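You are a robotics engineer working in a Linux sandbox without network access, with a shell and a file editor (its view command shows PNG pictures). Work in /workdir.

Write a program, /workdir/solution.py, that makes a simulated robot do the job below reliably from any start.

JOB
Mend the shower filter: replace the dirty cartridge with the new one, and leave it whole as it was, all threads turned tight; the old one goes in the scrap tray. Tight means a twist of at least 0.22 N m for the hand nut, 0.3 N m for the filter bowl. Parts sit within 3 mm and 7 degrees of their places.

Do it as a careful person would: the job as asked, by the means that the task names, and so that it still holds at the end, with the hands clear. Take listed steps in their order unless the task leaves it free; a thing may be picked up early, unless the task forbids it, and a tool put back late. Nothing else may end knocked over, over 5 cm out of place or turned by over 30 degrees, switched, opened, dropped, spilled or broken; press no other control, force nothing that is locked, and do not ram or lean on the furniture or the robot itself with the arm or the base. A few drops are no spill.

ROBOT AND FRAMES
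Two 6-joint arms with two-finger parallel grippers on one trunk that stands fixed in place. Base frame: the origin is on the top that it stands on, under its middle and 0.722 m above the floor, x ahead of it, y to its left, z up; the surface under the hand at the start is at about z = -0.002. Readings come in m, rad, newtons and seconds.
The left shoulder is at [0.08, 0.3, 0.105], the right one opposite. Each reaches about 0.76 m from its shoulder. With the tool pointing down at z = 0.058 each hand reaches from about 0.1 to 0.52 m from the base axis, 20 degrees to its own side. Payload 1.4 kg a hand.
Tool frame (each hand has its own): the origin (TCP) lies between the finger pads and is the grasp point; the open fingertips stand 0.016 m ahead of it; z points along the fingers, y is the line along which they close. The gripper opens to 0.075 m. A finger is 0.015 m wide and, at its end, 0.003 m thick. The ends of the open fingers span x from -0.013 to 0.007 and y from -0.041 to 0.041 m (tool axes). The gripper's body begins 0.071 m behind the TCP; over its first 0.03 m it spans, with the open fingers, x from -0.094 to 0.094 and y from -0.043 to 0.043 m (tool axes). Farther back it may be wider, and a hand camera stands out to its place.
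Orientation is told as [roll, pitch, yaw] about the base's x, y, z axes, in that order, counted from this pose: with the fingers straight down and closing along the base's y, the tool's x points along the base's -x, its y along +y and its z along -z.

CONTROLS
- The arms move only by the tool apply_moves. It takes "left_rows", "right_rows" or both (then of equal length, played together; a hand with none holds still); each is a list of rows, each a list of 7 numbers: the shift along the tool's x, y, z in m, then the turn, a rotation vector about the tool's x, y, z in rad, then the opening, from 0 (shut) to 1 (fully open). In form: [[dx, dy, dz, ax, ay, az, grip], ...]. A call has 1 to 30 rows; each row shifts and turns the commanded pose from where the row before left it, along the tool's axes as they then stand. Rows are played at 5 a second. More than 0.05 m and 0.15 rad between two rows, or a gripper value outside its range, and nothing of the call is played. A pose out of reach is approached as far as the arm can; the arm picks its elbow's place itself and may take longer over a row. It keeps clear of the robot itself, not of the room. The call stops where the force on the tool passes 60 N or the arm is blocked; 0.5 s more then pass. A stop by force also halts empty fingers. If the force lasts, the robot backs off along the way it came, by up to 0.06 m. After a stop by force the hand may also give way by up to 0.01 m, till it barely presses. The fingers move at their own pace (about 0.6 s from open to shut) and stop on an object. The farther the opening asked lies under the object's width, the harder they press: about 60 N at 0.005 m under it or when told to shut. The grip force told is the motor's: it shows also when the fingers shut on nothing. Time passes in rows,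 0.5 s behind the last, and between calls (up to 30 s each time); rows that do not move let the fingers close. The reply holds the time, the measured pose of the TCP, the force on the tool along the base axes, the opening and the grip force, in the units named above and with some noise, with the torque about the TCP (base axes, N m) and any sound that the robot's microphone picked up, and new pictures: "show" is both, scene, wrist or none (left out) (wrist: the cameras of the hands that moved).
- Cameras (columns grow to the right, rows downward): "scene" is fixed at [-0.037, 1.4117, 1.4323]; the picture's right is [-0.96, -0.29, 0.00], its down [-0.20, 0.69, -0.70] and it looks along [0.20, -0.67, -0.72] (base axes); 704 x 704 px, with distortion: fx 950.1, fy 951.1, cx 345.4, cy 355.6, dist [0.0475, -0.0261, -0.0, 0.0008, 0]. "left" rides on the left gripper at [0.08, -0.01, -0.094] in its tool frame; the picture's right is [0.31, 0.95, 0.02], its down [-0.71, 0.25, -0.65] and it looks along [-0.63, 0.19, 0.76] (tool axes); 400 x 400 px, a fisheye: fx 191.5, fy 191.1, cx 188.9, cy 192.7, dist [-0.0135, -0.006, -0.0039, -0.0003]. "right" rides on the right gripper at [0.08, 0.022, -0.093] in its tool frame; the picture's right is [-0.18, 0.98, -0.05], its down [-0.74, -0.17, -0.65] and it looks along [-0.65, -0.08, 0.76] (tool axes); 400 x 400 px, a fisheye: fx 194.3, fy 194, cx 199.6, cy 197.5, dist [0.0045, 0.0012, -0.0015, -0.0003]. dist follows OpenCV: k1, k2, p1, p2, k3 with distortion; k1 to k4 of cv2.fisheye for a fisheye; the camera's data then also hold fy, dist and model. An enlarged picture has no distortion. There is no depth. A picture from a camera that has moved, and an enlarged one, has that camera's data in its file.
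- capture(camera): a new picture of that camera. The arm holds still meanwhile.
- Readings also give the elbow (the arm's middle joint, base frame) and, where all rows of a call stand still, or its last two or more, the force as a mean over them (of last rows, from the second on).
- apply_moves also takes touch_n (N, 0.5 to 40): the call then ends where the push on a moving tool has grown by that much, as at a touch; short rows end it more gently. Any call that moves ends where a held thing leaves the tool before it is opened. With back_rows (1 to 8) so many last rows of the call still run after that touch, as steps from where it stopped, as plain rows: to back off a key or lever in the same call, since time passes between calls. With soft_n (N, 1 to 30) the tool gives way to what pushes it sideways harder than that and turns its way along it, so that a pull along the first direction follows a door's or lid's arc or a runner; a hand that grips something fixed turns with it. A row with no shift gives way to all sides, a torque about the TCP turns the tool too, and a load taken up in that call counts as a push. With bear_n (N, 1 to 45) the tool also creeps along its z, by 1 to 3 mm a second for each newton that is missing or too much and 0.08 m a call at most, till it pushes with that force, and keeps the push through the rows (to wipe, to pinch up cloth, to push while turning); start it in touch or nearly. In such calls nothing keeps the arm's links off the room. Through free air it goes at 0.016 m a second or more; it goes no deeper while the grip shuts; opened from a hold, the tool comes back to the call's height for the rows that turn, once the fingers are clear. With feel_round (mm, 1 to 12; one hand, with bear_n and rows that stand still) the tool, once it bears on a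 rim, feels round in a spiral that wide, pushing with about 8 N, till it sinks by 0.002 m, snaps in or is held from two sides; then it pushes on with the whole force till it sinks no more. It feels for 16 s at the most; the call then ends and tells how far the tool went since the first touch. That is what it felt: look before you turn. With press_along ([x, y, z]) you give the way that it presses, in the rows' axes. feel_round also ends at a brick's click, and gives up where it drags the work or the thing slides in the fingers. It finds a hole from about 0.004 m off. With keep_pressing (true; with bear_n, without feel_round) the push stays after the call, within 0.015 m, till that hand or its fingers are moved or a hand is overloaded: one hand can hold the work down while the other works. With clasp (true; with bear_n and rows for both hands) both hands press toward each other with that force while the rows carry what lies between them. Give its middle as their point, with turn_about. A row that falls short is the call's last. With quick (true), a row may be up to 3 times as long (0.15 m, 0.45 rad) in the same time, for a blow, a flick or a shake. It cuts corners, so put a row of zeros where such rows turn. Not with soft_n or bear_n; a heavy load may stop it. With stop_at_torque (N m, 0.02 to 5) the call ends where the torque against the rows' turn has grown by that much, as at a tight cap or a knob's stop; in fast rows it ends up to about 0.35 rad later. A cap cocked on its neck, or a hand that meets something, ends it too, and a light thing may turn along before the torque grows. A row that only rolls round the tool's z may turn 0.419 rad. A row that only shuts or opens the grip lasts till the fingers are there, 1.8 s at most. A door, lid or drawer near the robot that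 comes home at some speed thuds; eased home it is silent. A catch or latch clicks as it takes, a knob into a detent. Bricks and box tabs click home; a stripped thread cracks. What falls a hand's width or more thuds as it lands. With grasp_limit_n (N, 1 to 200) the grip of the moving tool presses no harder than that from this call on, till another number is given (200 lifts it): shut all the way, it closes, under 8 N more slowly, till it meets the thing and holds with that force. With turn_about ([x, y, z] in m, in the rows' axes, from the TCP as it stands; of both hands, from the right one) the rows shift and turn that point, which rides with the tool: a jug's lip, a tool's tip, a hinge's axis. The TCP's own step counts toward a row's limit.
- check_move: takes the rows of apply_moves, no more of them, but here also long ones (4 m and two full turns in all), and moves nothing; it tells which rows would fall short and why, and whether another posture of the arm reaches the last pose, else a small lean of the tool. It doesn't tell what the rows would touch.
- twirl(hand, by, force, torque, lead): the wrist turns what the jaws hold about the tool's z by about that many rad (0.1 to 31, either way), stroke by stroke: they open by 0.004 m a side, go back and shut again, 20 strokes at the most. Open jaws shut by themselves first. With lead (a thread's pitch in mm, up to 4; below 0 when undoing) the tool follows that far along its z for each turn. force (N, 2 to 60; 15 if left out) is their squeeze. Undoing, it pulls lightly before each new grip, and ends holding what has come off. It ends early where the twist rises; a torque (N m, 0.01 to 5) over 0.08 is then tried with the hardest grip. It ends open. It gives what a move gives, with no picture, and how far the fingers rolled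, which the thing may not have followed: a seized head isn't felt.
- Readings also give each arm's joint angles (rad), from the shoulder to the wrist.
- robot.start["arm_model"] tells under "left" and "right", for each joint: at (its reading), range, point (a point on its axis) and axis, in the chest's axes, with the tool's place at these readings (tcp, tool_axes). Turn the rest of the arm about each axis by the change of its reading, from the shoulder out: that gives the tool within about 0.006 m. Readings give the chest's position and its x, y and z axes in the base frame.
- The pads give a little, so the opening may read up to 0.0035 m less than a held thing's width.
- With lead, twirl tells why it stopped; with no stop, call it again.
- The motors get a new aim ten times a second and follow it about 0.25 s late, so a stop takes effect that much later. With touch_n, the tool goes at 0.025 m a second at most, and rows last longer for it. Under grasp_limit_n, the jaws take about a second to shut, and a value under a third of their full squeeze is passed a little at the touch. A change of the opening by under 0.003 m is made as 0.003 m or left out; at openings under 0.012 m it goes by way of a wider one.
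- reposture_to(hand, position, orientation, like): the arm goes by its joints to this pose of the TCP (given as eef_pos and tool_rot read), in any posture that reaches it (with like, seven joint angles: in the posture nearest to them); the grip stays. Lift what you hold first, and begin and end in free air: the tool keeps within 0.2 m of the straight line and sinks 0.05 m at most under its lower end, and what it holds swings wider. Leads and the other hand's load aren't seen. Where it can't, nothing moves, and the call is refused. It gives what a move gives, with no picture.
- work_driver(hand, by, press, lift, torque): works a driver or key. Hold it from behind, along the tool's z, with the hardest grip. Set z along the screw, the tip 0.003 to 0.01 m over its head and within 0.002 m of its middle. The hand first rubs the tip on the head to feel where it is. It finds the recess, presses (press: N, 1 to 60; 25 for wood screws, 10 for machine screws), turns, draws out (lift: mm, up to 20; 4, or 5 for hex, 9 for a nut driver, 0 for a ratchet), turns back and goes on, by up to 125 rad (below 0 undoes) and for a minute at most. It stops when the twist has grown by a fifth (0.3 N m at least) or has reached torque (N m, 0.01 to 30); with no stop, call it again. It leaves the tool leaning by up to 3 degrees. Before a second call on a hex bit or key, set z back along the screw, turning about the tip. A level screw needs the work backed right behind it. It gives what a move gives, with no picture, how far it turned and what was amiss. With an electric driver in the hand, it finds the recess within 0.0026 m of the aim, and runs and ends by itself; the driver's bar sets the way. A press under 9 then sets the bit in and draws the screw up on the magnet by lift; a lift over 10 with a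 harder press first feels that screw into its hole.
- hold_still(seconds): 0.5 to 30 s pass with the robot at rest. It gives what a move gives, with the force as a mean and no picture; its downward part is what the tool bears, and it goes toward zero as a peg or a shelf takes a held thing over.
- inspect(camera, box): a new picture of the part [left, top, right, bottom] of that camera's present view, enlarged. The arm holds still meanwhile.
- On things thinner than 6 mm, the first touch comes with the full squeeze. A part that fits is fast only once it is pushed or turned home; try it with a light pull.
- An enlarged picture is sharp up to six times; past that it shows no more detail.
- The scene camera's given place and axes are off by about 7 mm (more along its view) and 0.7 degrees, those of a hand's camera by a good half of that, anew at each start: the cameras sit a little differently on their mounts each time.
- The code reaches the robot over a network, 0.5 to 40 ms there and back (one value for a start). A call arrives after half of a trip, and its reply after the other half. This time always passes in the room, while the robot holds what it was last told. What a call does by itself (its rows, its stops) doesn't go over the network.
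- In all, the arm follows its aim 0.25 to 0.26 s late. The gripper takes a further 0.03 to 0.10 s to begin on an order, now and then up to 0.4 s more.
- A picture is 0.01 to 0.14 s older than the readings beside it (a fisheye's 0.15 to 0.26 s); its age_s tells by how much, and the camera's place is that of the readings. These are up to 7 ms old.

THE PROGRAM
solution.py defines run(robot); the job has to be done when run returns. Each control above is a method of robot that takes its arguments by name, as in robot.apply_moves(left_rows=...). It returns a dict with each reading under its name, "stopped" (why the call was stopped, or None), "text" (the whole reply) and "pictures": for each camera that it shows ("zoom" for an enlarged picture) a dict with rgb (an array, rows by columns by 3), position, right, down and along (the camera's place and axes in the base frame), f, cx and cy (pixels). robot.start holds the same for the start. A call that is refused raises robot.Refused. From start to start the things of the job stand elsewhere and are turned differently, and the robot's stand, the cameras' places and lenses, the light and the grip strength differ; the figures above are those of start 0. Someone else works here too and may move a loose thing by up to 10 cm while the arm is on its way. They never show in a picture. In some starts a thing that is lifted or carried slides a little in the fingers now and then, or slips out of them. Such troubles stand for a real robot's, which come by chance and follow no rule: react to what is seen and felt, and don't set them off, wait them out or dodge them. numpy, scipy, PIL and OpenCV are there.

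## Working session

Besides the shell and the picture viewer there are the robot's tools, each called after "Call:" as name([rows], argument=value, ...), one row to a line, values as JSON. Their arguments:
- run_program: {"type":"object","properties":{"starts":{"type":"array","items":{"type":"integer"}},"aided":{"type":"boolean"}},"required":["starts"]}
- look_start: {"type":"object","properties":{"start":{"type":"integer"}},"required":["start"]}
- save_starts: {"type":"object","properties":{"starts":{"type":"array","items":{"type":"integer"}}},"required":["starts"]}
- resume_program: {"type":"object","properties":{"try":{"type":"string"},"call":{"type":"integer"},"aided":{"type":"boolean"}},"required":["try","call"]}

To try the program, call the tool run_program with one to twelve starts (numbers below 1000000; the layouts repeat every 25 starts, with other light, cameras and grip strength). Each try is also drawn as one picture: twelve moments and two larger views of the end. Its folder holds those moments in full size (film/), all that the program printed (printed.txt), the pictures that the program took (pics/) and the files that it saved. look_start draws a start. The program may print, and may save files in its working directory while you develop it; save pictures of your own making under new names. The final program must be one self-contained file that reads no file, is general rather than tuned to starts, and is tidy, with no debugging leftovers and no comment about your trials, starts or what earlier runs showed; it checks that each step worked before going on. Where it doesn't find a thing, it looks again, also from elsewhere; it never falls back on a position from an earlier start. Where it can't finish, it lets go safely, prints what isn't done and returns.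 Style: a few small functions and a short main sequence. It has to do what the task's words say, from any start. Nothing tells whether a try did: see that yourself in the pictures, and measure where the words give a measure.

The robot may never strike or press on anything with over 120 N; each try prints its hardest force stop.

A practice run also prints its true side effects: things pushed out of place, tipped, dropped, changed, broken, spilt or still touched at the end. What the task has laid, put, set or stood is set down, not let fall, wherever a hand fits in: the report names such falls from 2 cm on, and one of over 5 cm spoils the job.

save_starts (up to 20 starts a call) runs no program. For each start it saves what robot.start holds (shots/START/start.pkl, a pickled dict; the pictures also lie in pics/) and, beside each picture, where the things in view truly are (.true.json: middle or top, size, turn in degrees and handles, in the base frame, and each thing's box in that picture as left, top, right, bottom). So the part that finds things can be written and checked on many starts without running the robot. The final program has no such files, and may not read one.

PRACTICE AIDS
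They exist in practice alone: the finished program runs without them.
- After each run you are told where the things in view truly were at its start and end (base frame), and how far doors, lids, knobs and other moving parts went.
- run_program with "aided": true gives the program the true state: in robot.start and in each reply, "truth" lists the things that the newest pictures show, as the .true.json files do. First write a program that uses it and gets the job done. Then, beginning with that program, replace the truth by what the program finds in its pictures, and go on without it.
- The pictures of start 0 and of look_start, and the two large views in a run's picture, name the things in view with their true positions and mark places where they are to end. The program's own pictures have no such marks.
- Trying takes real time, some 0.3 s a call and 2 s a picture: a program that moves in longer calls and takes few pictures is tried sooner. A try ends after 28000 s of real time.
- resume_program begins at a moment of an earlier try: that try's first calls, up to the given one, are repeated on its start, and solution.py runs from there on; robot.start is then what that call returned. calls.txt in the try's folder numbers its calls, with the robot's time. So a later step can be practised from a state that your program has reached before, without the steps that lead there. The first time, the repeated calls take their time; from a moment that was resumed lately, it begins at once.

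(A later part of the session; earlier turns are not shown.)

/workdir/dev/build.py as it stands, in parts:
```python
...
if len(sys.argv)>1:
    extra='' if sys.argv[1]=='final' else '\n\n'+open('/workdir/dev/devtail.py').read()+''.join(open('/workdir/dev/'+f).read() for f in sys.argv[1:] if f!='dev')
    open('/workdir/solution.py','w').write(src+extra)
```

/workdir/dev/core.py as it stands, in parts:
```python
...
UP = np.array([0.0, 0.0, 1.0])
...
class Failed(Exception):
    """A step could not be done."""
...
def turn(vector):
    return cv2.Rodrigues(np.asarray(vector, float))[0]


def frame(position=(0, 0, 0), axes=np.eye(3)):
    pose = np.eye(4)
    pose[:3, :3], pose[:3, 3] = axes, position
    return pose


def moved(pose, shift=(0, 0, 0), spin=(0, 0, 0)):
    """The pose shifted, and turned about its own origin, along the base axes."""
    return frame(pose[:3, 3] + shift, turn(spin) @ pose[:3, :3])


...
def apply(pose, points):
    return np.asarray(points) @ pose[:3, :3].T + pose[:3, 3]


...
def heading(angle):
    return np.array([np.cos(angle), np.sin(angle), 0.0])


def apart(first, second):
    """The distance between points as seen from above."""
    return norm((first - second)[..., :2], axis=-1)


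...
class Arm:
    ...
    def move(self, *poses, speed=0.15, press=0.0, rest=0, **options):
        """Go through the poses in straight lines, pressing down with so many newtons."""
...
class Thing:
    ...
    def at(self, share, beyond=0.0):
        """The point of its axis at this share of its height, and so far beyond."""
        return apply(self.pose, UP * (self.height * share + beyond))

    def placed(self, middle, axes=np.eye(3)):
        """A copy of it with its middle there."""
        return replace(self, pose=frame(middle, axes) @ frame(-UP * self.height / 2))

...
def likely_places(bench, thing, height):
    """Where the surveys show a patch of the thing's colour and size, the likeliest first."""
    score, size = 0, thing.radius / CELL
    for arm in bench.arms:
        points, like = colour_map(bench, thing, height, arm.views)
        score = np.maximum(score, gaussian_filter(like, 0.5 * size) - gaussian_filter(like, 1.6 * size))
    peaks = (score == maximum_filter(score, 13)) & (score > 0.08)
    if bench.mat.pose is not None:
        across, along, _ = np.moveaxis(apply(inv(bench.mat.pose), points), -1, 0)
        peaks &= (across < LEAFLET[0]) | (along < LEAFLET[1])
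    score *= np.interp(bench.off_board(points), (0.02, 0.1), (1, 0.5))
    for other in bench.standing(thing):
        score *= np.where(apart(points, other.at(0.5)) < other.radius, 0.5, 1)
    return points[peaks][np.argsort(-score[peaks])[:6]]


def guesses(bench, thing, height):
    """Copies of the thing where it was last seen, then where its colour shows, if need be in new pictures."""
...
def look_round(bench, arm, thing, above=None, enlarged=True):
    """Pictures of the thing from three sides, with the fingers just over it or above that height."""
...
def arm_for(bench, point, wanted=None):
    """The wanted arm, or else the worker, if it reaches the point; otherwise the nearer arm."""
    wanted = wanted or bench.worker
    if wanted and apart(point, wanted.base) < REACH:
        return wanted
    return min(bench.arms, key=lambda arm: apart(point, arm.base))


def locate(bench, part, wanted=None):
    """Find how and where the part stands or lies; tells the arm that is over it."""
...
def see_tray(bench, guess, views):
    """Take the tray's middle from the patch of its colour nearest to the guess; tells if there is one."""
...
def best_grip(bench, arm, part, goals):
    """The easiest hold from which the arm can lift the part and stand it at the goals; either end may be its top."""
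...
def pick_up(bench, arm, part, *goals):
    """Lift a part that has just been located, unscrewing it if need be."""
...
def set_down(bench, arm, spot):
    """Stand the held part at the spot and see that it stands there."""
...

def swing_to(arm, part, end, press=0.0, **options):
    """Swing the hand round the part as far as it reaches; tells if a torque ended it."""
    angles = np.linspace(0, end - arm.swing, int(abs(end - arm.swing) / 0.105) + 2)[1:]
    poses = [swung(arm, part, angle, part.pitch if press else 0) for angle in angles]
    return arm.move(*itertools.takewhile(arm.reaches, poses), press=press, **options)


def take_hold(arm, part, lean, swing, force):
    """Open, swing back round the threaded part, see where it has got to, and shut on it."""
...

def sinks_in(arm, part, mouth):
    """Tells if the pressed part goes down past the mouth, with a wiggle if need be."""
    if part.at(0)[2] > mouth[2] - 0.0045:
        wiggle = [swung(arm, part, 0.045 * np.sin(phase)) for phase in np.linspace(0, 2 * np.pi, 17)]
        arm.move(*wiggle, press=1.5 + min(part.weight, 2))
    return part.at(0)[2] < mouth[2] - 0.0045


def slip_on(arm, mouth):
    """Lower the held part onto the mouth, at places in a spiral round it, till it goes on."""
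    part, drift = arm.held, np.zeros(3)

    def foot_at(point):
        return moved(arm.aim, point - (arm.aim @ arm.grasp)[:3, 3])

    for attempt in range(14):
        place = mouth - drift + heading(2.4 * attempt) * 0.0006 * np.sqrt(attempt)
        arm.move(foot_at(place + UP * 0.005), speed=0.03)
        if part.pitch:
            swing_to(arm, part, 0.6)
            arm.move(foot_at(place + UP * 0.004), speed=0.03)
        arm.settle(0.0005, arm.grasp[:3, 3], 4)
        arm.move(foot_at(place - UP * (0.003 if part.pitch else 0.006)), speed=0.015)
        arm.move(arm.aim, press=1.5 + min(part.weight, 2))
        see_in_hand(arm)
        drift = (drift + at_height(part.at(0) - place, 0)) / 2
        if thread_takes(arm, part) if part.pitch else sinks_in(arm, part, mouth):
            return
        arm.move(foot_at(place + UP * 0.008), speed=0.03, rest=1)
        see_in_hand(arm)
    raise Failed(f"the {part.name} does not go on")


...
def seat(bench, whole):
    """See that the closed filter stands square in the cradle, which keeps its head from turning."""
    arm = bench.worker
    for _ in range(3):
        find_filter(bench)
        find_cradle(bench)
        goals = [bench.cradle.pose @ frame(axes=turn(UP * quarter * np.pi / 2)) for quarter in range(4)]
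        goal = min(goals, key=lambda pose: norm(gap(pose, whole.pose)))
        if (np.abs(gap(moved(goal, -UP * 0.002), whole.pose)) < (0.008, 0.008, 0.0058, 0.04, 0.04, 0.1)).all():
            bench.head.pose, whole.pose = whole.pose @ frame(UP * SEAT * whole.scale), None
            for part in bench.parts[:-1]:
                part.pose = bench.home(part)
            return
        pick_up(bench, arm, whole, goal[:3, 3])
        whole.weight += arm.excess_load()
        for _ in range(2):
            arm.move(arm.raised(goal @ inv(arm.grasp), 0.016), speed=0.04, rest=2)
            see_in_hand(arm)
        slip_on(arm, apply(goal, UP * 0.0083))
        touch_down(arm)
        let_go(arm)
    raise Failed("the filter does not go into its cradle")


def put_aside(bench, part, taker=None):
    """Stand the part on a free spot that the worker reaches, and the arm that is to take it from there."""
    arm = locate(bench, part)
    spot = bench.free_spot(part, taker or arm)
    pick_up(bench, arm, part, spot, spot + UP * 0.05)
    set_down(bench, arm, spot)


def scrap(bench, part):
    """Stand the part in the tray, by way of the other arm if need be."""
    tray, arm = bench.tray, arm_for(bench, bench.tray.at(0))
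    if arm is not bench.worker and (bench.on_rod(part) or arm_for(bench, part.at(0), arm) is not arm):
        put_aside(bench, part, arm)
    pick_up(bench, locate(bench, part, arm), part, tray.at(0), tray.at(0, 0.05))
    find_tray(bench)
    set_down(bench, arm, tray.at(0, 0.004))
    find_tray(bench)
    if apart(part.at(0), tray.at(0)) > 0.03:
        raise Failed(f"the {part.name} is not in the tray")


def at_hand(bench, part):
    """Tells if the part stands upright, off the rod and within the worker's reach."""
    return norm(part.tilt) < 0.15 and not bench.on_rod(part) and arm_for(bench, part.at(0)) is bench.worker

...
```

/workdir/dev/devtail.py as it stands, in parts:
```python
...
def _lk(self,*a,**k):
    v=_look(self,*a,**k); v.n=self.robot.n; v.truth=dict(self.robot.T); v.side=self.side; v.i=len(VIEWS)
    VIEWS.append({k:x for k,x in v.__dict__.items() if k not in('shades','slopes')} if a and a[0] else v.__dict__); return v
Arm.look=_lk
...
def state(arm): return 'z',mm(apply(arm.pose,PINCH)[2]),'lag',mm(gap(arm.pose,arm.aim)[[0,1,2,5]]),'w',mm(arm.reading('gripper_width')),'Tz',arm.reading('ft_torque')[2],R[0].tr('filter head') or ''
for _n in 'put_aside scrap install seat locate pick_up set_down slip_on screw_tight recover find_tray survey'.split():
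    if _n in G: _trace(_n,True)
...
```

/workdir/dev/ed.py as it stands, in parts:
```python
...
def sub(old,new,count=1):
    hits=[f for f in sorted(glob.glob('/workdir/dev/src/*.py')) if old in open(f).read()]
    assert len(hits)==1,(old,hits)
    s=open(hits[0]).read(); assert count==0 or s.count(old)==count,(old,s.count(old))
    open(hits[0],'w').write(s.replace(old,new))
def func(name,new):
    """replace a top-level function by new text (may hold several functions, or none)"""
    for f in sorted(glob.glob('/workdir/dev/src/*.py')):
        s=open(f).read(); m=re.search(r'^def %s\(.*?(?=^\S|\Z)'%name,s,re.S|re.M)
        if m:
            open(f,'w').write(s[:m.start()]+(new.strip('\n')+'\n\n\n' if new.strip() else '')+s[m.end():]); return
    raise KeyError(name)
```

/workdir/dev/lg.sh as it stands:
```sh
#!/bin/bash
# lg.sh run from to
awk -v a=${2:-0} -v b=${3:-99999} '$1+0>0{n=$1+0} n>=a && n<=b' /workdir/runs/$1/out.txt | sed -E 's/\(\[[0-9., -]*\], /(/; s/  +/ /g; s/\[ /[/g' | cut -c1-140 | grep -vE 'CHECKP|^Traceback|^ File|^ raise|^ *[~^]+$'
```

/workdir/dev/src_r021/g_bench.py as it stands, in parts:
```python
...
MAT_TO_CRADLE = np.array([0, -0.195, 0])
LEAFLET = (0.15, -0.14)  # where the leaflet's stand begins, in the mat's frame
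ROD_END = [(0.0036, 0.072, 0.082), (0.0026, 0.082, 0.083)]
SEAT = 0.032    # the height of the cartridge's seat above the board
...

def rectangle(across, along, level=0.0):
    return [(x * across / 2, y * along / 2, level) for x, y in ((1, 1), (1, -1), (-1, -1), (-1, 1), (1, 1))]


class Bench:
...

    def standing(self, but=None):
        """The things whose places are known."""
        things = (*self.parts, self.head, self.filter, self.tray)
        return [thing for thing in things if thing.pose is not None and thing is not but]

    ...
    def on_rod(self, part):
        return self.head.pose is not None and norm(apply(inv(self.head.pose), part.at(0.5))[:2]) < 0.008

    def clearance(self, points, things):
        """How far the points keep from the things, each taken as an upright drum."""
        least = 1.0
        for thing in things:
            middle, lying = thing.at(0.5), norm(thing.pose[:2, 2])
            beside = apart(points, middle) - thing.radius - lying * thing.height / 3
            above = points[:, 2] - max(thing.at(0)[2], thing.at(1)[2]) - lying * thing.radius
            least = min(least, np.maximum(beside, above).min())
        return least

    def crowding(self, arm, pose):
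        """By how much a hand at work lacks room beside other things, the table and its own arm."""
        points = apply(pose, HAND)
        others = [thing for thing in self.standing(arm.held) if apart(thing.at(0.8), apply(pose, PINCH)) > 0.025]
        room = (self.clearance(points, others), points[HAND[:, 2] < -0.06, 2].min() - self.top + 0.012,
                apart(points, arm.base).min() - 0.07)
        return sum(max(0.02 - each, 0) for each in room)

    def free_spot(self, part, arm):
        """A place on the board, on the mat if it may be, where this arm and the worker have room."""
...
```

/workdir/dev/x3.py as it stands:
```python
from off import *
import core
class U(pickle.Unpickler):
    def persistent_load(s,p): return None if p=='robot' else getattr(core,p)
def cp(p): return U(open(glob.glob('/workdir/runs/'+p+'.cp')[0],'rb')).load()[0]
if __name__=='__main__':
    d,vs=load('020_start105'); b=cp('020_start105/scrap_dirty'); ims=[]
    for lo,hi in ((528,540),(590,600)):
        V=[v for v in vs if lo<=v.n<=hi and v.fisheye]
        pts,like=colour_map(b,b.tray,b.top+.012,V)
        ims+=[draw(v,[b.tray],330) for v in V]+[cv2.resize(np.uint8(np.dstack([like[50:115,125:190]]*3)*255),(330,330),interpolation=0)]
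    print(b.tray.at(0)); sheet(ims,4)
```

```bash
cd /workdir/dev; ./lg.sh 022_start112 541 560 | cut -c1-125 | head -12; cat > p10.py <<'EOF'
from ed import *
func("swung","")
func("swing_to",'''
def swing_to(arm, part, end, press=0.0, **options):
    """Swing the hand round the part, along its thread if pressing; tells if a torque ended it."""
    axis, rise = frame(part.at(1)), part.pitch / (2 * np.pi) if press else 0
    angles = np.linspace(0, end - arm.swing, int(abs(end - arm.swing) / 0.105) + 2)[1:]
    poses = [axis @ frame(UP * rise * angle, turn(UP * angle)) @ inv(axis) @ arm.aim for angle in angles]
    return arm.move(*itertools.takewhile(arm.reaches, poses), press=press, **options)
''')
func("sinks_in",'''
def sinks_in(arm, part, level):
    """Tells if the pressed part goes down to the level, with a light wobble if need be."""
    if part.at(0)[2] > level:
        pressed = arm.aim
        eased = moved(pressed, UP * (arm.pose[2, 3] - pressed[2, 3] - 0.0035))
        circles = [heading(8 * phase) * np.sin(phase) * 0.07 * part.height for phase in np.linspace(0, np.pi, 49)]
        arm.move(*[moved(eased, shift) for shift in circles])
        arm.move(pressed, speed=0.015, press=1.5, rest=1)
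    return part.at(0)[2] < level
''')
sub("sinks_in(arm, part, mouth):","sinks_in(arm, part, mouth[2] - 0.0045):")
sub("for attempt in range(14):","for attempt in range(9):")
sub("0.0006 * np.sqrt(attempt)","0.0007 * np.sqrt(attempt)")
sub("apply(goal, UP * 0.0083)","apply(goal, UP * 0.009)")
sub("0.008, 0.008, 0.0058,","0.008, 0.008, 0.0065,")
func("scrap",'''
def scrap(bench, part):
    """Stand the part in the tray, by way of the other arm if need be."""
    tray = bench.tray
    taker = arm_for(bench, tray.at(0))
    arm = locate(bench, part, None if bench.on_rod(part) else taker)
    if norm(part.tilt) > 0.15 or arm_for(bench, tray.at(0), arm) is not arm:
        put_aside(bench, part, taker)
        arm = locate(bench, part, taker)
    pick_up(bench, arm, part, tray.at(0), tray.at(0, 0.05))
    find_tray(bench, arm)
    set_down(bench, arm, tray.at(0, 0.004))
    find_tray(bench, arm)
    if apart(part.at(0), tray.at(0)) > 0.03:
        raise Failed(f"the {part.name} is not in the tray")
''')
func("find_tray",'''
def find_tray(bench, wanted=None):
    for guess in guesses(bench, bench.tray, bench.top + 0.012):
        arm = arm_for(bench, guess.at(0), wanted)
        if see_tray(bench, guess, look_round(bench, arm, guess, 0.11, enlarged=False)):
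            return
    raise Failed("the scrap tray is not to be seen")
''')
sub("""    if bench.mat.pose is not None:
        across, along, _ = np.moveaxis(apply(inv(bench.mat.pose), points), -1, 0)
        peaks &= (across < LEAFLET[0]) | (along < LEAFLET[1])
""","")
sub("& (score > 0.08)\n","& (score > 0.08) & (bench.off_leaflet(points) > -0.01)\n")
sub("""LEAFLET = (0.15, -0.14)  # where the leaflet's stand begins, in the mat's frame
""","")
sub('''    def standing(self''','''    def off_leaflet(self, points):
        """How far the points keep from the leaflet, which leans on its stand behind the mat."""
        if self.mat.pose is None:
            return np.ones(points.shape[:-1])
        across, along, height = np.moveaxis(apply(inv(self.mat.pose), points), -1, 0)
        return np.max([0.15 + height / 2 - across, -0.13 - along, height - 0.27], axis=0)

    def standing(self''')
sub('''        """How far the points keep from the things, each taken as an upright drum."""
        least = 1.0''','''        """How far the points keep from the leaflet and from the things, each taken as an upright drum."""
        least = self.off_leaflet(points).min()''')
s=open('/workdir/dev/src/g_bench.py').read(); a=s.index("HAND = "); b=s.index("def rectangle")
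open('/workdir/dev/src/g_bench.py','w').write(s[:a]+'''HAND = np.array([radius * heading(angle) - UP * back for angle in np.arange(0, 6.2, 0.39)
                 for radius, back in ((0.05, 0.071), (0.095, 0.071), (0.07, 0.12), (0.07, 0.17))]
                + [(x, side * y, z) for side in (1, -1) for x, y, z in
                   [(0, 0.02, 0.016), (0, 0.041, 0.016), (0, 0.047, -0.015), (0, 0.061, -0.05), (-0.05, 0.05, -0.045)]])


'''+s[b:])
s=open('/workdir/dev/devtail.py').read().replace("if a and a[0] else v.__dict__","if len(VIEWS)>40 else v.__dict__"); open('/workdir/dev/devtail.py','w').write(s)
EOF
python3 p10.py; python3 build.py; cat > x6.py <<'EOF'
from x3 import *
b=cp('022_start112/scrap_dirty'); a=b.arms[1]
print('pivots in tool frame',apply(inv(a.zero_pose),a.pivots)[2:].round(3).tolist())
rng=np.random.default_rng(0); p=b.dirty; bad=0; t=time.time()
for i in range(30):
    c=apply(b.mat.pose,(rng.uniform(-.13,.13),rng.uniform(-.6,.05),.022))
    if min(apart(c,o.at(.5))-o.radius for o in b.standing(p))<.03: continue
    yaw=rng.uniform(0,np.pi); p.pose=p.placed(c,turn(heading(yaw)*np.pi/2)).pose; arm=arm_for(b,c); spot=b.free_spot(p,arm)
    try: g=best_grip(b,arm,p,(spot,spot+UP*.05)); r=f'{b.crowding(arm,g)*1e3:.0f}'
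    except Failed: r='FAIL'
    print((c[:2]*1e3).round(),arm.side[0],f'r{apart(c,arm.base):.2f}',r,end='; ')
print(time.time()-t)
EOF
python3 x6.py
```

```text
542 fit best1 hand nut 0.27 at [319.5 305.2 15.7] d [-0.5 1.2 -0.8] tilt [-0.5 -0.4] s1.037 err [-3.5 4.2 -2.3] 90
542 fit best19 hand nut 0.61 at [320.7 305.6 23.4] d [1.1 0.4 7.7] tilt [-89.5 7.4] s1.039 err [-2.3 4.6 5.4] 90
542 t832 > pick_up left hand nut [0.291 0.354 0.012] [0.291 0.354 0.062]
542 GRIP down 38 crowd 0
545 fit pick_up hand nut 0.43 at [320.7 305.8 23.4] d [0.1 0.2 0. ] tilt [-89.5 7.4] s1.039 err [-2.3 4.8 5.4] 90
 STOP call 547 stopped in row 1 (left hand): the arm was blocked (forearm on something outside); the commanded pose is now th
Trying again, as the left arm was stopped in row 1 (left hand): the arm was blocked (forearm on something outside); the comma
<run_path>.Failed: the left arm was stopped in row 1 (left hand): the arm was blocked (forearm on something outside); the com
547 t843 > recover
547 t843 > put_aside hand nut
547 t843 > locate hand nut
556 fit best1 hand nut 0.66 at [319.8 305.7 24.9] d [-0.9 -0.1 1.5] tilt [-89.5 7.4] s1.041 err [-3.2 4.7 6.9] 90
pivots in tool frame [[0.208, 0.002, -0.221], [-0.044, -0.001, -0.24], [-0.083, -0.0, -0.166], [-0.044, -0.0, -0.131]]
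[ 169. -160.] r r0.18 0; [442. 193.] l r0.40 28; [373. 417.] l r0.33 0; [228. 384.] l r0.19 0; [360. -79.] r r0.37 FAIL; [ 269. -164.] r r0.25 0; [494. 431.] l r0.45 21; [269. -94.] l r0.45 0; [355. 389.] l r0.31 2; [276.  73.] l r0.31 1; [267. 226.] l r0.22 11; [436. 312.] l r0.38 12; [ 388. -160.] r r0.36 0; [233. 117.] l r0.25 0; [ 221. -143.] r r0.23 0; [ 216. -117.] l r0.44 0; [ 260. -113.] l r0.46 0; [444. 123.] l r0.42 20; 2.141810655593872
```

```bash
cd /workdir; ls dev dev/src; wc -l dev/src/*.py; cat build.py 2>/dev/null || cat dev/build.py
```

```text
dev:
__pycache__
ba0.py
bl.py
build.py
core.py
devtail.py
e1.py
e10.py
e11.py
e12.py
e2.py
e3.py
e4.py
e5.py
e6.py
e7.py
e8.py
e9.py
ed.py
fit0.py
fit1.py
fr0.py
h1.py
lg.sh
lib0.py
m1.png
m2.png
m3.png
m4.png
mont.py
off.py
p1.py
p10.py
p2.py
p3.py
p4.py
p5.py
p6.py
p7.py
p8.py
p9.py
px.py
sm.sh
src
src_ctx2
src_ctx3
src_ctx4
src_r021
st.py
t1.py
t2.py
t3.py
t4.py
tcal.py
v1.py
v10.py
v11.py
v2.py
v3.py
v4.py
v5.py
v6.py
v7.py
v8.py
v9.py
w1.py
w2.py
w3.py
w4.py
w5.py
w6.py
w7.py
w8.py
x1.py
x2.py
x3.py
x4.py
x5.py
x6.py

dev/src:
a_base.py
b_view.py
c_arm.py
e_fit.py
f_calib.py
g_bench.py
h_find.py
i_hands.py
j_job.py
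   77 dev/src/a_base.py
   60 dev/src/b_view.py
  192 dev/src/c_arm.py
  133 dev/src/e_fit.py
  100 dev/src/f_calib.py
  108 dev/src/g_bench.py
  163 dev/src/h_find.py
  270 dev/src/i_hands.py
  136 dev/src/j_job.py
 1239 total
import sys,glob
src=''.join(open(f).read() for f in sorted(glob.glob('/workdir/dev/src/*.py'))).rstrip()+'\n'
open('/workdir/dev/core.py','w').write(src)
if len(sys.argv)>1:
    extra='' if sys.argv[1]=='final' else '\n\n'+open('/workdir/dev/devtail.py').read()+''.join(open('/workdir/dev/'+f).read() for f in sys.argv[1:] if f!='dev')
    open('/workdir/solution.py','w').write(src+extra)
```

```bash
cd /workdir/dev/src; cat a_base.py b_view.py c_arm.py
```

```text
"""Replace the dirty cartridge of the shower filter.

The arms first calibrate themselves from their hand cameras. The parts are then found by
fitting their outlines to pictures, taken off the rod, and put back round the new cartridge.
Lengths are in metres, angles in radians, and poses are 4 x 4 matrices in the base frame.
"""
import contextlib
import itertools
from dataclasses import dataclass, replace

import cv2
import numpy as np
from numpy.linalg import inv, norm
from scipy.ndimage import binary_fill_holes, binary_opening, gaussian_filter, label, maximum_filter
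from scipy.spatial.transform import Rotation

UP = np.array([0.0, 0.0, 1.0])
FINGERS_DOWN = np.diag([-1.0, 1.0, -1.0])
PINCH = np.array([-0.001, 0.0, 0.011])  # where the pads hold a part, in the tool's frame


class Failed(Exception):
    """A step could not be done."""


# ---------------------------------------------------------------- geometry

def turn(vector):
    return cv2.Rodrigues(np.asarray(vector, float))[0]


def frame(position=(0, 0, 0), axes=np.eye(3)):
    pose = np.eye(4)
    pose[:3, :3], pose[:3, 3] = axes, position
    return pose


def moved(pose, shift=(0, 0, 0), spin=(0, 0, 0)):
    """The pose shifted, and turned about its own origin, along the base axes."""
    return frame(pose[:3, 3] + shift, turn(spin) @ pose[:3, :3])


def gap(start, end):
    """The shift and spin, as six numbers, that take one pose to another."""
    spin = cv2.Rodrigues(end[:3, :3] @ start[:3, :3].T)[0].ravel()
    return np.r_[end[:3, 3] - start[:3, 3], spin]


def apply(pose, points):
    return np.asarray(points) @ pose[:3, :3].T + pose[:3, 3]


def unit(vectors):
    return vectors / (norm(vectors, axis=-1, keepdims=True) + 1e-12)


def squared_up(columns):
    return Rotation.from_matrix(np.transpose(columns)).as_matrix()


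def bearing(vector):
    return np.arctan2(vector[1], vector[0])


def heading(angle):
    return np.array([np.cos(angle), np.sin(angle), 0.0])


def apart(first, second):
    """The distance between points as seen from above."""
    return norm((first - second)[..., :2], axis=-1)


def at_height(point, height):
    return np.r_[point[:2], height]


# ---------------------------------------------------------------- cameras

class View:
    """A picture with the lens and pose of the camera that took it."""

    def __init__(self, picture):
        self.rgb = picture["rgb"]
        self.focal = np.array([picture["f"], picture.get("fy", picture["f"])])
        self.centre = np.array([picture["cx"], picture["cy"]]) - 0.5
        self.fisheye = picture.get("model") == "fisheye"
        self.bulge = np.r_[1.0, picture.get("dist", [])[:4 if self.fisheye else 2]][::-1]
        axes = squared_up([picture[name] for name in ("right", "down", "along")])
        self.pose = frame(picture["position"], axes)
        self.shades = cv2.GaussianBlur(self.rgb / np.float32(255), (0, 0), 0.6)
        self.slopes = np.gradient(self.shades, axis=(1, 0))
        self.tool = self.opening = None

    def pixels(self, points):
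        local = apply(inv(self.pose), points)
        off_axis = norm(local[..., :2], axis=-1, keepdims=True) + 1e-12
        angle = np.minimum(np.arctan2(off_axis, local[..., 2:]), 1.5)
        radius = angle if self.fisheye else np.tan(np.minimum(angle, 1.1))
        radius = radius * np.polyval(self.bulge, radius ** 2)
        return self.centre + self.focal * local[..., :2] * radius / off_axis

    def rays(self, pixels):
        """Unit directions in the camera's own axes."""
        flat = (np.asarray(pixels) - self.centre) / self.focal
        radius = seen = norm(flat, axis=-1, keepdims=True)
        for _ in range(6):
            radius = seen / np.polyval(self.bulge, radius ** 2)
        angle = radius if self.fisheye else np.arctan(radius)
        return np.concatenate([unit(flat) * np.sin(angle), np.cos(angle)], axis=-1)

    def shows(self, pixels):
        side = len(self.rgb)
        inside = (np.abs(pixels - (side - 1) / 2) < side / 2 - 2).all(axis=-1)
        return inside & (norm(pixels - self.centre, axis=-1) < side / 2) if self.fisheye else inside

    def hides(self, points, load=0.0):
        """Which of the points lie behind the hand's own fingers, or behind a load of that radius."""
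        if self.tool is None:
            return np.zeros(len(points), bool)
        eye, points = apply(inv(self.tool), self.pose[:3, 3]), apply(inv(self.tool), points)
        depth = np.minimum(np.arange(0.07, 0.16, 0.004)[:, None], norm(points - eye, axis=1))
        x, y, z = (eye + unit(points - eye) * depth[..., None]).T
        back, beside = 0.018 - z, np.abs(y) - self.opening / 2
        finger = (back > 0) & (x < 0.009) & (x > -0.008 - 0.7 * back)
        finger &= (beside > -0.002) & (beside < 0.007 + 0.45 * back)
        return (finger | (norm([x, y, back], axis=0) < load)).any(axis=1)

    def box(self, points, margin):
        """The square of the picture that shows the points with a margin round them."""
        side, pixels = len(self.rgb), self.pixels(points)
        margin *= self.focal[0] / norm(points.mean(axis=0) - self.pose[:3, 3])
        half = np.clip(np.ptp(pixels, axis=0).max() / 2 + margin, side / 14, side / 3.5)
        middle = np.clip((pixels.min(axis=0) + pixels.max(axis=0)) / 2, half, side - half)
        return [int(edge) for edge in (*(middle - half), *(middle + half))]


# ---------------------------------------------------------------- arms

class Arm:
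    """One arm, moved in true poses: the errors of its readings and its friction are made up for."""

    LONGEST_ROW = (0.049, 0.149)
    TRAIL = np.array([4, 8, 9, 7, 5, 5]) * 1e-3     # how far a moving joint trails its command
    STIFFNESS = np.array([80, 80, 80, 10, 10, 10])  # N m for each radian between command and joint
    PLAY = np.array([3, 0, 0, 0, 1.3, 0.6]) * 1e-3  # half the free play that gravity leaves
    # The errors: 6 joint zeros, 6 sags per metre of lever, the camera's shift and spin, the base's shift.
    USUAL_ERRORS = np.r_[[0] * 6, 0, 14, 10, 8, 60, 0, [0] * 9] * 1e-3
    ERROR_SIZES = np.r_[15, 15, 15, 50, 50, 50, 0, 5, 5, 8, 15, 0, [0.4] * 3, [5] * 3, [10] * 3] * 1e-3

    def __init__(self, robot, side):
        self.robot, self.side = robot, side
        model, chest = robot.start["arm_model"][side], np.array(robot.start["chest position"])
        real = np.ptp(model["range"], axis=1) > 0
        self.zero, self.limits = np.array(model["at"])[real], np.array(model["range"])[real].T
        self.axes = unit(np.array(model["axis"])[real])
        self.pivots = np.array(model["point"])[real] + chest
        self.zero_pose = frame(model["tcp"] + chest, squared_up(model["tool_axes"]))
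        self.base = self.pivots[0] * [1, 1, 0]
        self.errors, self.slack, self.motors = self.USUAL_ERRORS, np.zeros(6), self.zero
        self.grip, self.views, self.held, self.grasp = 1.0, [], None, None
        self.note(robot.start)
        self.command, self.aim, self.lead = self.read_pose, self.pose, np.zeros(6)
        self.lens = View(robot.start["pictures"][side])
        self.mount = inv(self.read_pose) @ self.lens.pose

    def chain(self, joints):
        """The tool's pose at these joint angles, and its Jacobian."""
        link, axes, pivots = np.eye(4), [], []
        for axis, pivot, angle in zip(self.axes, self.pivots, joints - self.zero):
            axes.append(link[:3, :3] @ axis)
            pivots.append(apply(link, pivot))
            spin = turn(axis * angle)
            link = link @ frame(pivot - spin @ pivot, spin)
        tool = link @ self.zero_pose
        return tool, np.c_[np.cross(axes, tool[:3, 3] - pivots), axes].T

    def joints_for(self, pose, guess=None):
        joints = self.motors if guess is None else guess
        for _ in range(40):
            tool, jacobian = self.chain(joints)
            miss = gap(tool, pose)
            if norm(miss) < 2e-5:
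                break
            step = np.linalg.solve(jacobian.T @ jacobian + 1e-5 * np.eye(6), jacobian.T @ miss)
            joints = np.clip(joints + step / max(1, 3 * np.abs(step).max()), *self.limits)
        return joints

    def misreading(self, motors):
        """How far the joints stand from their readings, play apart."""
        return self.errors[:6] - self.errors[6:12] * self.chain(motors)[1][2]

    def true_pose(self, motors, slack=0.0):
        return frame(self.errors[18:]) @ self.chain(motors + self.misreading(motors) - slack)[0]

    def camera_mount(self):
        return frame(self.errors[12:15], turn(self.errors[15:18])) @ self.mount

    def note(self, reply, way=()):
        """Take in a reply; way holds the motor angles that were aimed at on the way there."""
        self.reply = reply
        axes = Rotation.from_euler("xyz", self.reading("tool_rot")).as_matrix() @ FINGERS_DOWN
        self.read_pose = frame(self.reading("eef_pos"), axes)
        now = self.joints_for(self.read_pose, way[-1] if len(way) else None)
        last_run = now - self.motors
        for motors in way:
            last_run = np.where(np.abs(now - motors) > 0.03, now - motors, last_run)
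        self.motors, self.slack = now, np.clip(self.slack + last_run, -self.PLAY, self.PLAY)
        self.pose = self.true_pose(self.motors, self.slack)
        if self.held:
            self.held.pose = self.pose @ self.grasp

    def reading(self, name):
        return np.array(self.reply[f"{self.side}_{name}"])

    def motors_for(self, pose, guess=None):
        joints = self.joints_for(moved(pose, -self.errors[18:]), guess)
        return joints - self.misreading(joints - self.errors[:6])

    def reaches(self, pose):
        motors = self.motors_for(pose, self.zero)
        spare = min((motors - self.limits[0]).min(), (self.limits[1] - motors).min())
        return spare > 0.03 and norm(gap(self.true_pose(motors), pose)) < 1e-3

    def stance(self, point, lean, swing=0.0):
        """A pose with level jaws at the point, the fingers leaning away from the arm, then swung about z."""
        facing = bearing(point - self.base) + swing
        return frame(point, turn(UP * facing) @ turn([0, -lean, 0]) @ FINGERS_DOWN) @ frame(-PINCH)

    @property
    def swing(self):
        outward = turn(UP * bearing(apply(self.aim, PINCH) - self.base))
        return bearing(np.cross(self.aim[:3, 1], UP) @ outward)

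    def raised(self, pose, rise):
        """The pose raised, and leaning outward as little as the wrist needs there."""
        across = heading(bearing(pose[:3, 3] - self.base) - np.pi / 2)
        for lean in np.arange(0, 1.3, 0.1):
            if self.reaches(moved(pose, UP * rise, across * lean)):
                return moved(pose, UP * rise, across * lean)
        raise Failed(f"the {self.side} arm does not reach there")

    def arc(self, start, end):
        """Poses from start to end, as the joints would go by themselves."""
        first, last = self.motors_for(start, self.zero), self.motors_for(end, self.zero)
        count = int(max(np.abs(last - first).max() / 0.09, norm(gap(start, end)[:3]) / 0.025)) + 2
        return [self.true_pose(motors) for motors in np.linspace(first, last, count)]

    def play(self, commands, way=(), **options):
        """Send commanded poses as rows, rounded as the robot rounds them; tells if a torque ended it."""
        for first in range(0, len(commands), 30):
            rows = []
            for command in commands[first:first + 30]:
                step = gap(self.command, command).reshape(2, 3) @ self.command[:3, :3]
                shift, spin = (step / max(1, *(norm(step, axis=1) / self.LONGEST_ROW))).round(4)
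                self.command = self.command @ frame(shift, turn(spin))
                rows.append([*shift.tolist(), *spin.tolist(), self.grip])
            self.note(self.robot.apply_moves(**{f"{self.side}_rows": rows}, **options), way[first:first + 30])
            stopped = self.reply["stopped"]
            if stopped:
                self.command, self.aim, self.lead = self.read_pose, self.pose, np.zeros(6)
                if "torque" in stopped:
                    return True
                raise Failed(f"the {self.side} arm was {stopped}")
        return False

    def anchor(self):
        """In free air, give the robot the commanded pose outright, so that both count from there."""
        angles = Rotation.from_matrix(self.command[:3, :3] @ FINGERS_DOWN).as_euler("xyz")
        with contextlib.suppress(self.robot.Refused):
            self.note(self.robot.reposture_to(hand=self.side, position=self.command[:3, 3].tolist(),
                                              orientation=angles.tolist(), like=self.reading("joint angles").tolist()))

    def command_for(self, motors, press=0.0):
        """Each joint's command leads by what the joint trails, and by what it yields to press and load."""
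        load = self.held.weight if self.held else 0.0
        return self.chain(motors + self.lead + (load - press) * self.chain(motors)[1][2] / self.STIFFNESS)[0]

    def excess_load(self):
        """The newtons that are not allowed for, as told by how far the arm hangs below its aim."""
        return (self.aim[2, 3] - self.pose[2, 3]) / (self.chain(self.motors)[1][2] ** 2 / self.STIFFNESS).sum()

    def move(self, *poses, speed=0.15, press=0.0, rest=0, **options):
        """Go through the poses in straight lines, pressing down with so many newtons."""
        way, commands, most = [self.motors_for(self.aim)], [], self.TRAIL + self.PLAY
        for pose in poses:
            shift, spin = gap(self.aim, pose).reshape(2, 3)
            count = int(max(norm(shift) * 5 / speed, norm(spin) / 0.11)) + 1
            for share in np.arange(1, count + 1) / count:
                way.append(self.motors_for(moved(self.aim, share * shift, share * spin), way[-1]))
                self.lead = np.clip(self.lead + 4 * (way[-1] - way[-2]),
                                    np.minimum(-most, 0.8 * self.lead), np.maximum(most, 0.8 * self.lead))
                commands.append(self.command_for(way[-1], press))
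            self.aim = pose
        return self.play(commands + commands[-1:] * rest, way[1:], **options)

    def settle(self, within=0.001, point=PINCH, tries=5):
        """In free air, correct the command till a point of the tool is where it is aimed."""
        wanted = self.motors_for(self.aim)
        for _ in range(tries):
            if norm((apply(self.aim, point) - apply(self.pose, point)) * [1, 1, 0.6]) < within:
                return True
            short = wanted + self.slack - self.motors
            ahead = np.sign(short)
            least = np.where(np.abs(short) > 0.0015, 0.5 * self.TRAIL + self.PLAY, -np.inf)
            self.lead = ahead * np.clip(ahead * self.lead + 0.6 * np.abs(short), least, 5 * self.TRAIL)
            self.play([self.command_for(wanted)])
        return False

    def jaws(self, width, force=200):
        """Open or shut the fingers; tells the opening that they come to."""
        self.grip = float(min(width / 0.075, 1))
        self.play([self.command], grasp_limit_n=force)
        return self.reading("gripper_width")

    def look(self, at=None, margin=0.008):
        """The hand camera's whole view, or an enlargement of one thing."""
        camera = self.pose @ self.camera_mount()
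        if at is None:
            view = View(self.robot.capture(camera=self.side)["pictures"][self.side])
        else:
            self.lens.pose = camera
            box = self.lens.box(at.outline(camera[:3, 3])[0], margin)
            view = View(self.robot.inspect(camera=self.side, box=box)["pictures"]["zoom"])
        view.pose, view.motors, view.slack = camera, self.motors, self.slack
        view.tool, view.opening = self.pose, self.reading("gripper_width")
        return view
```

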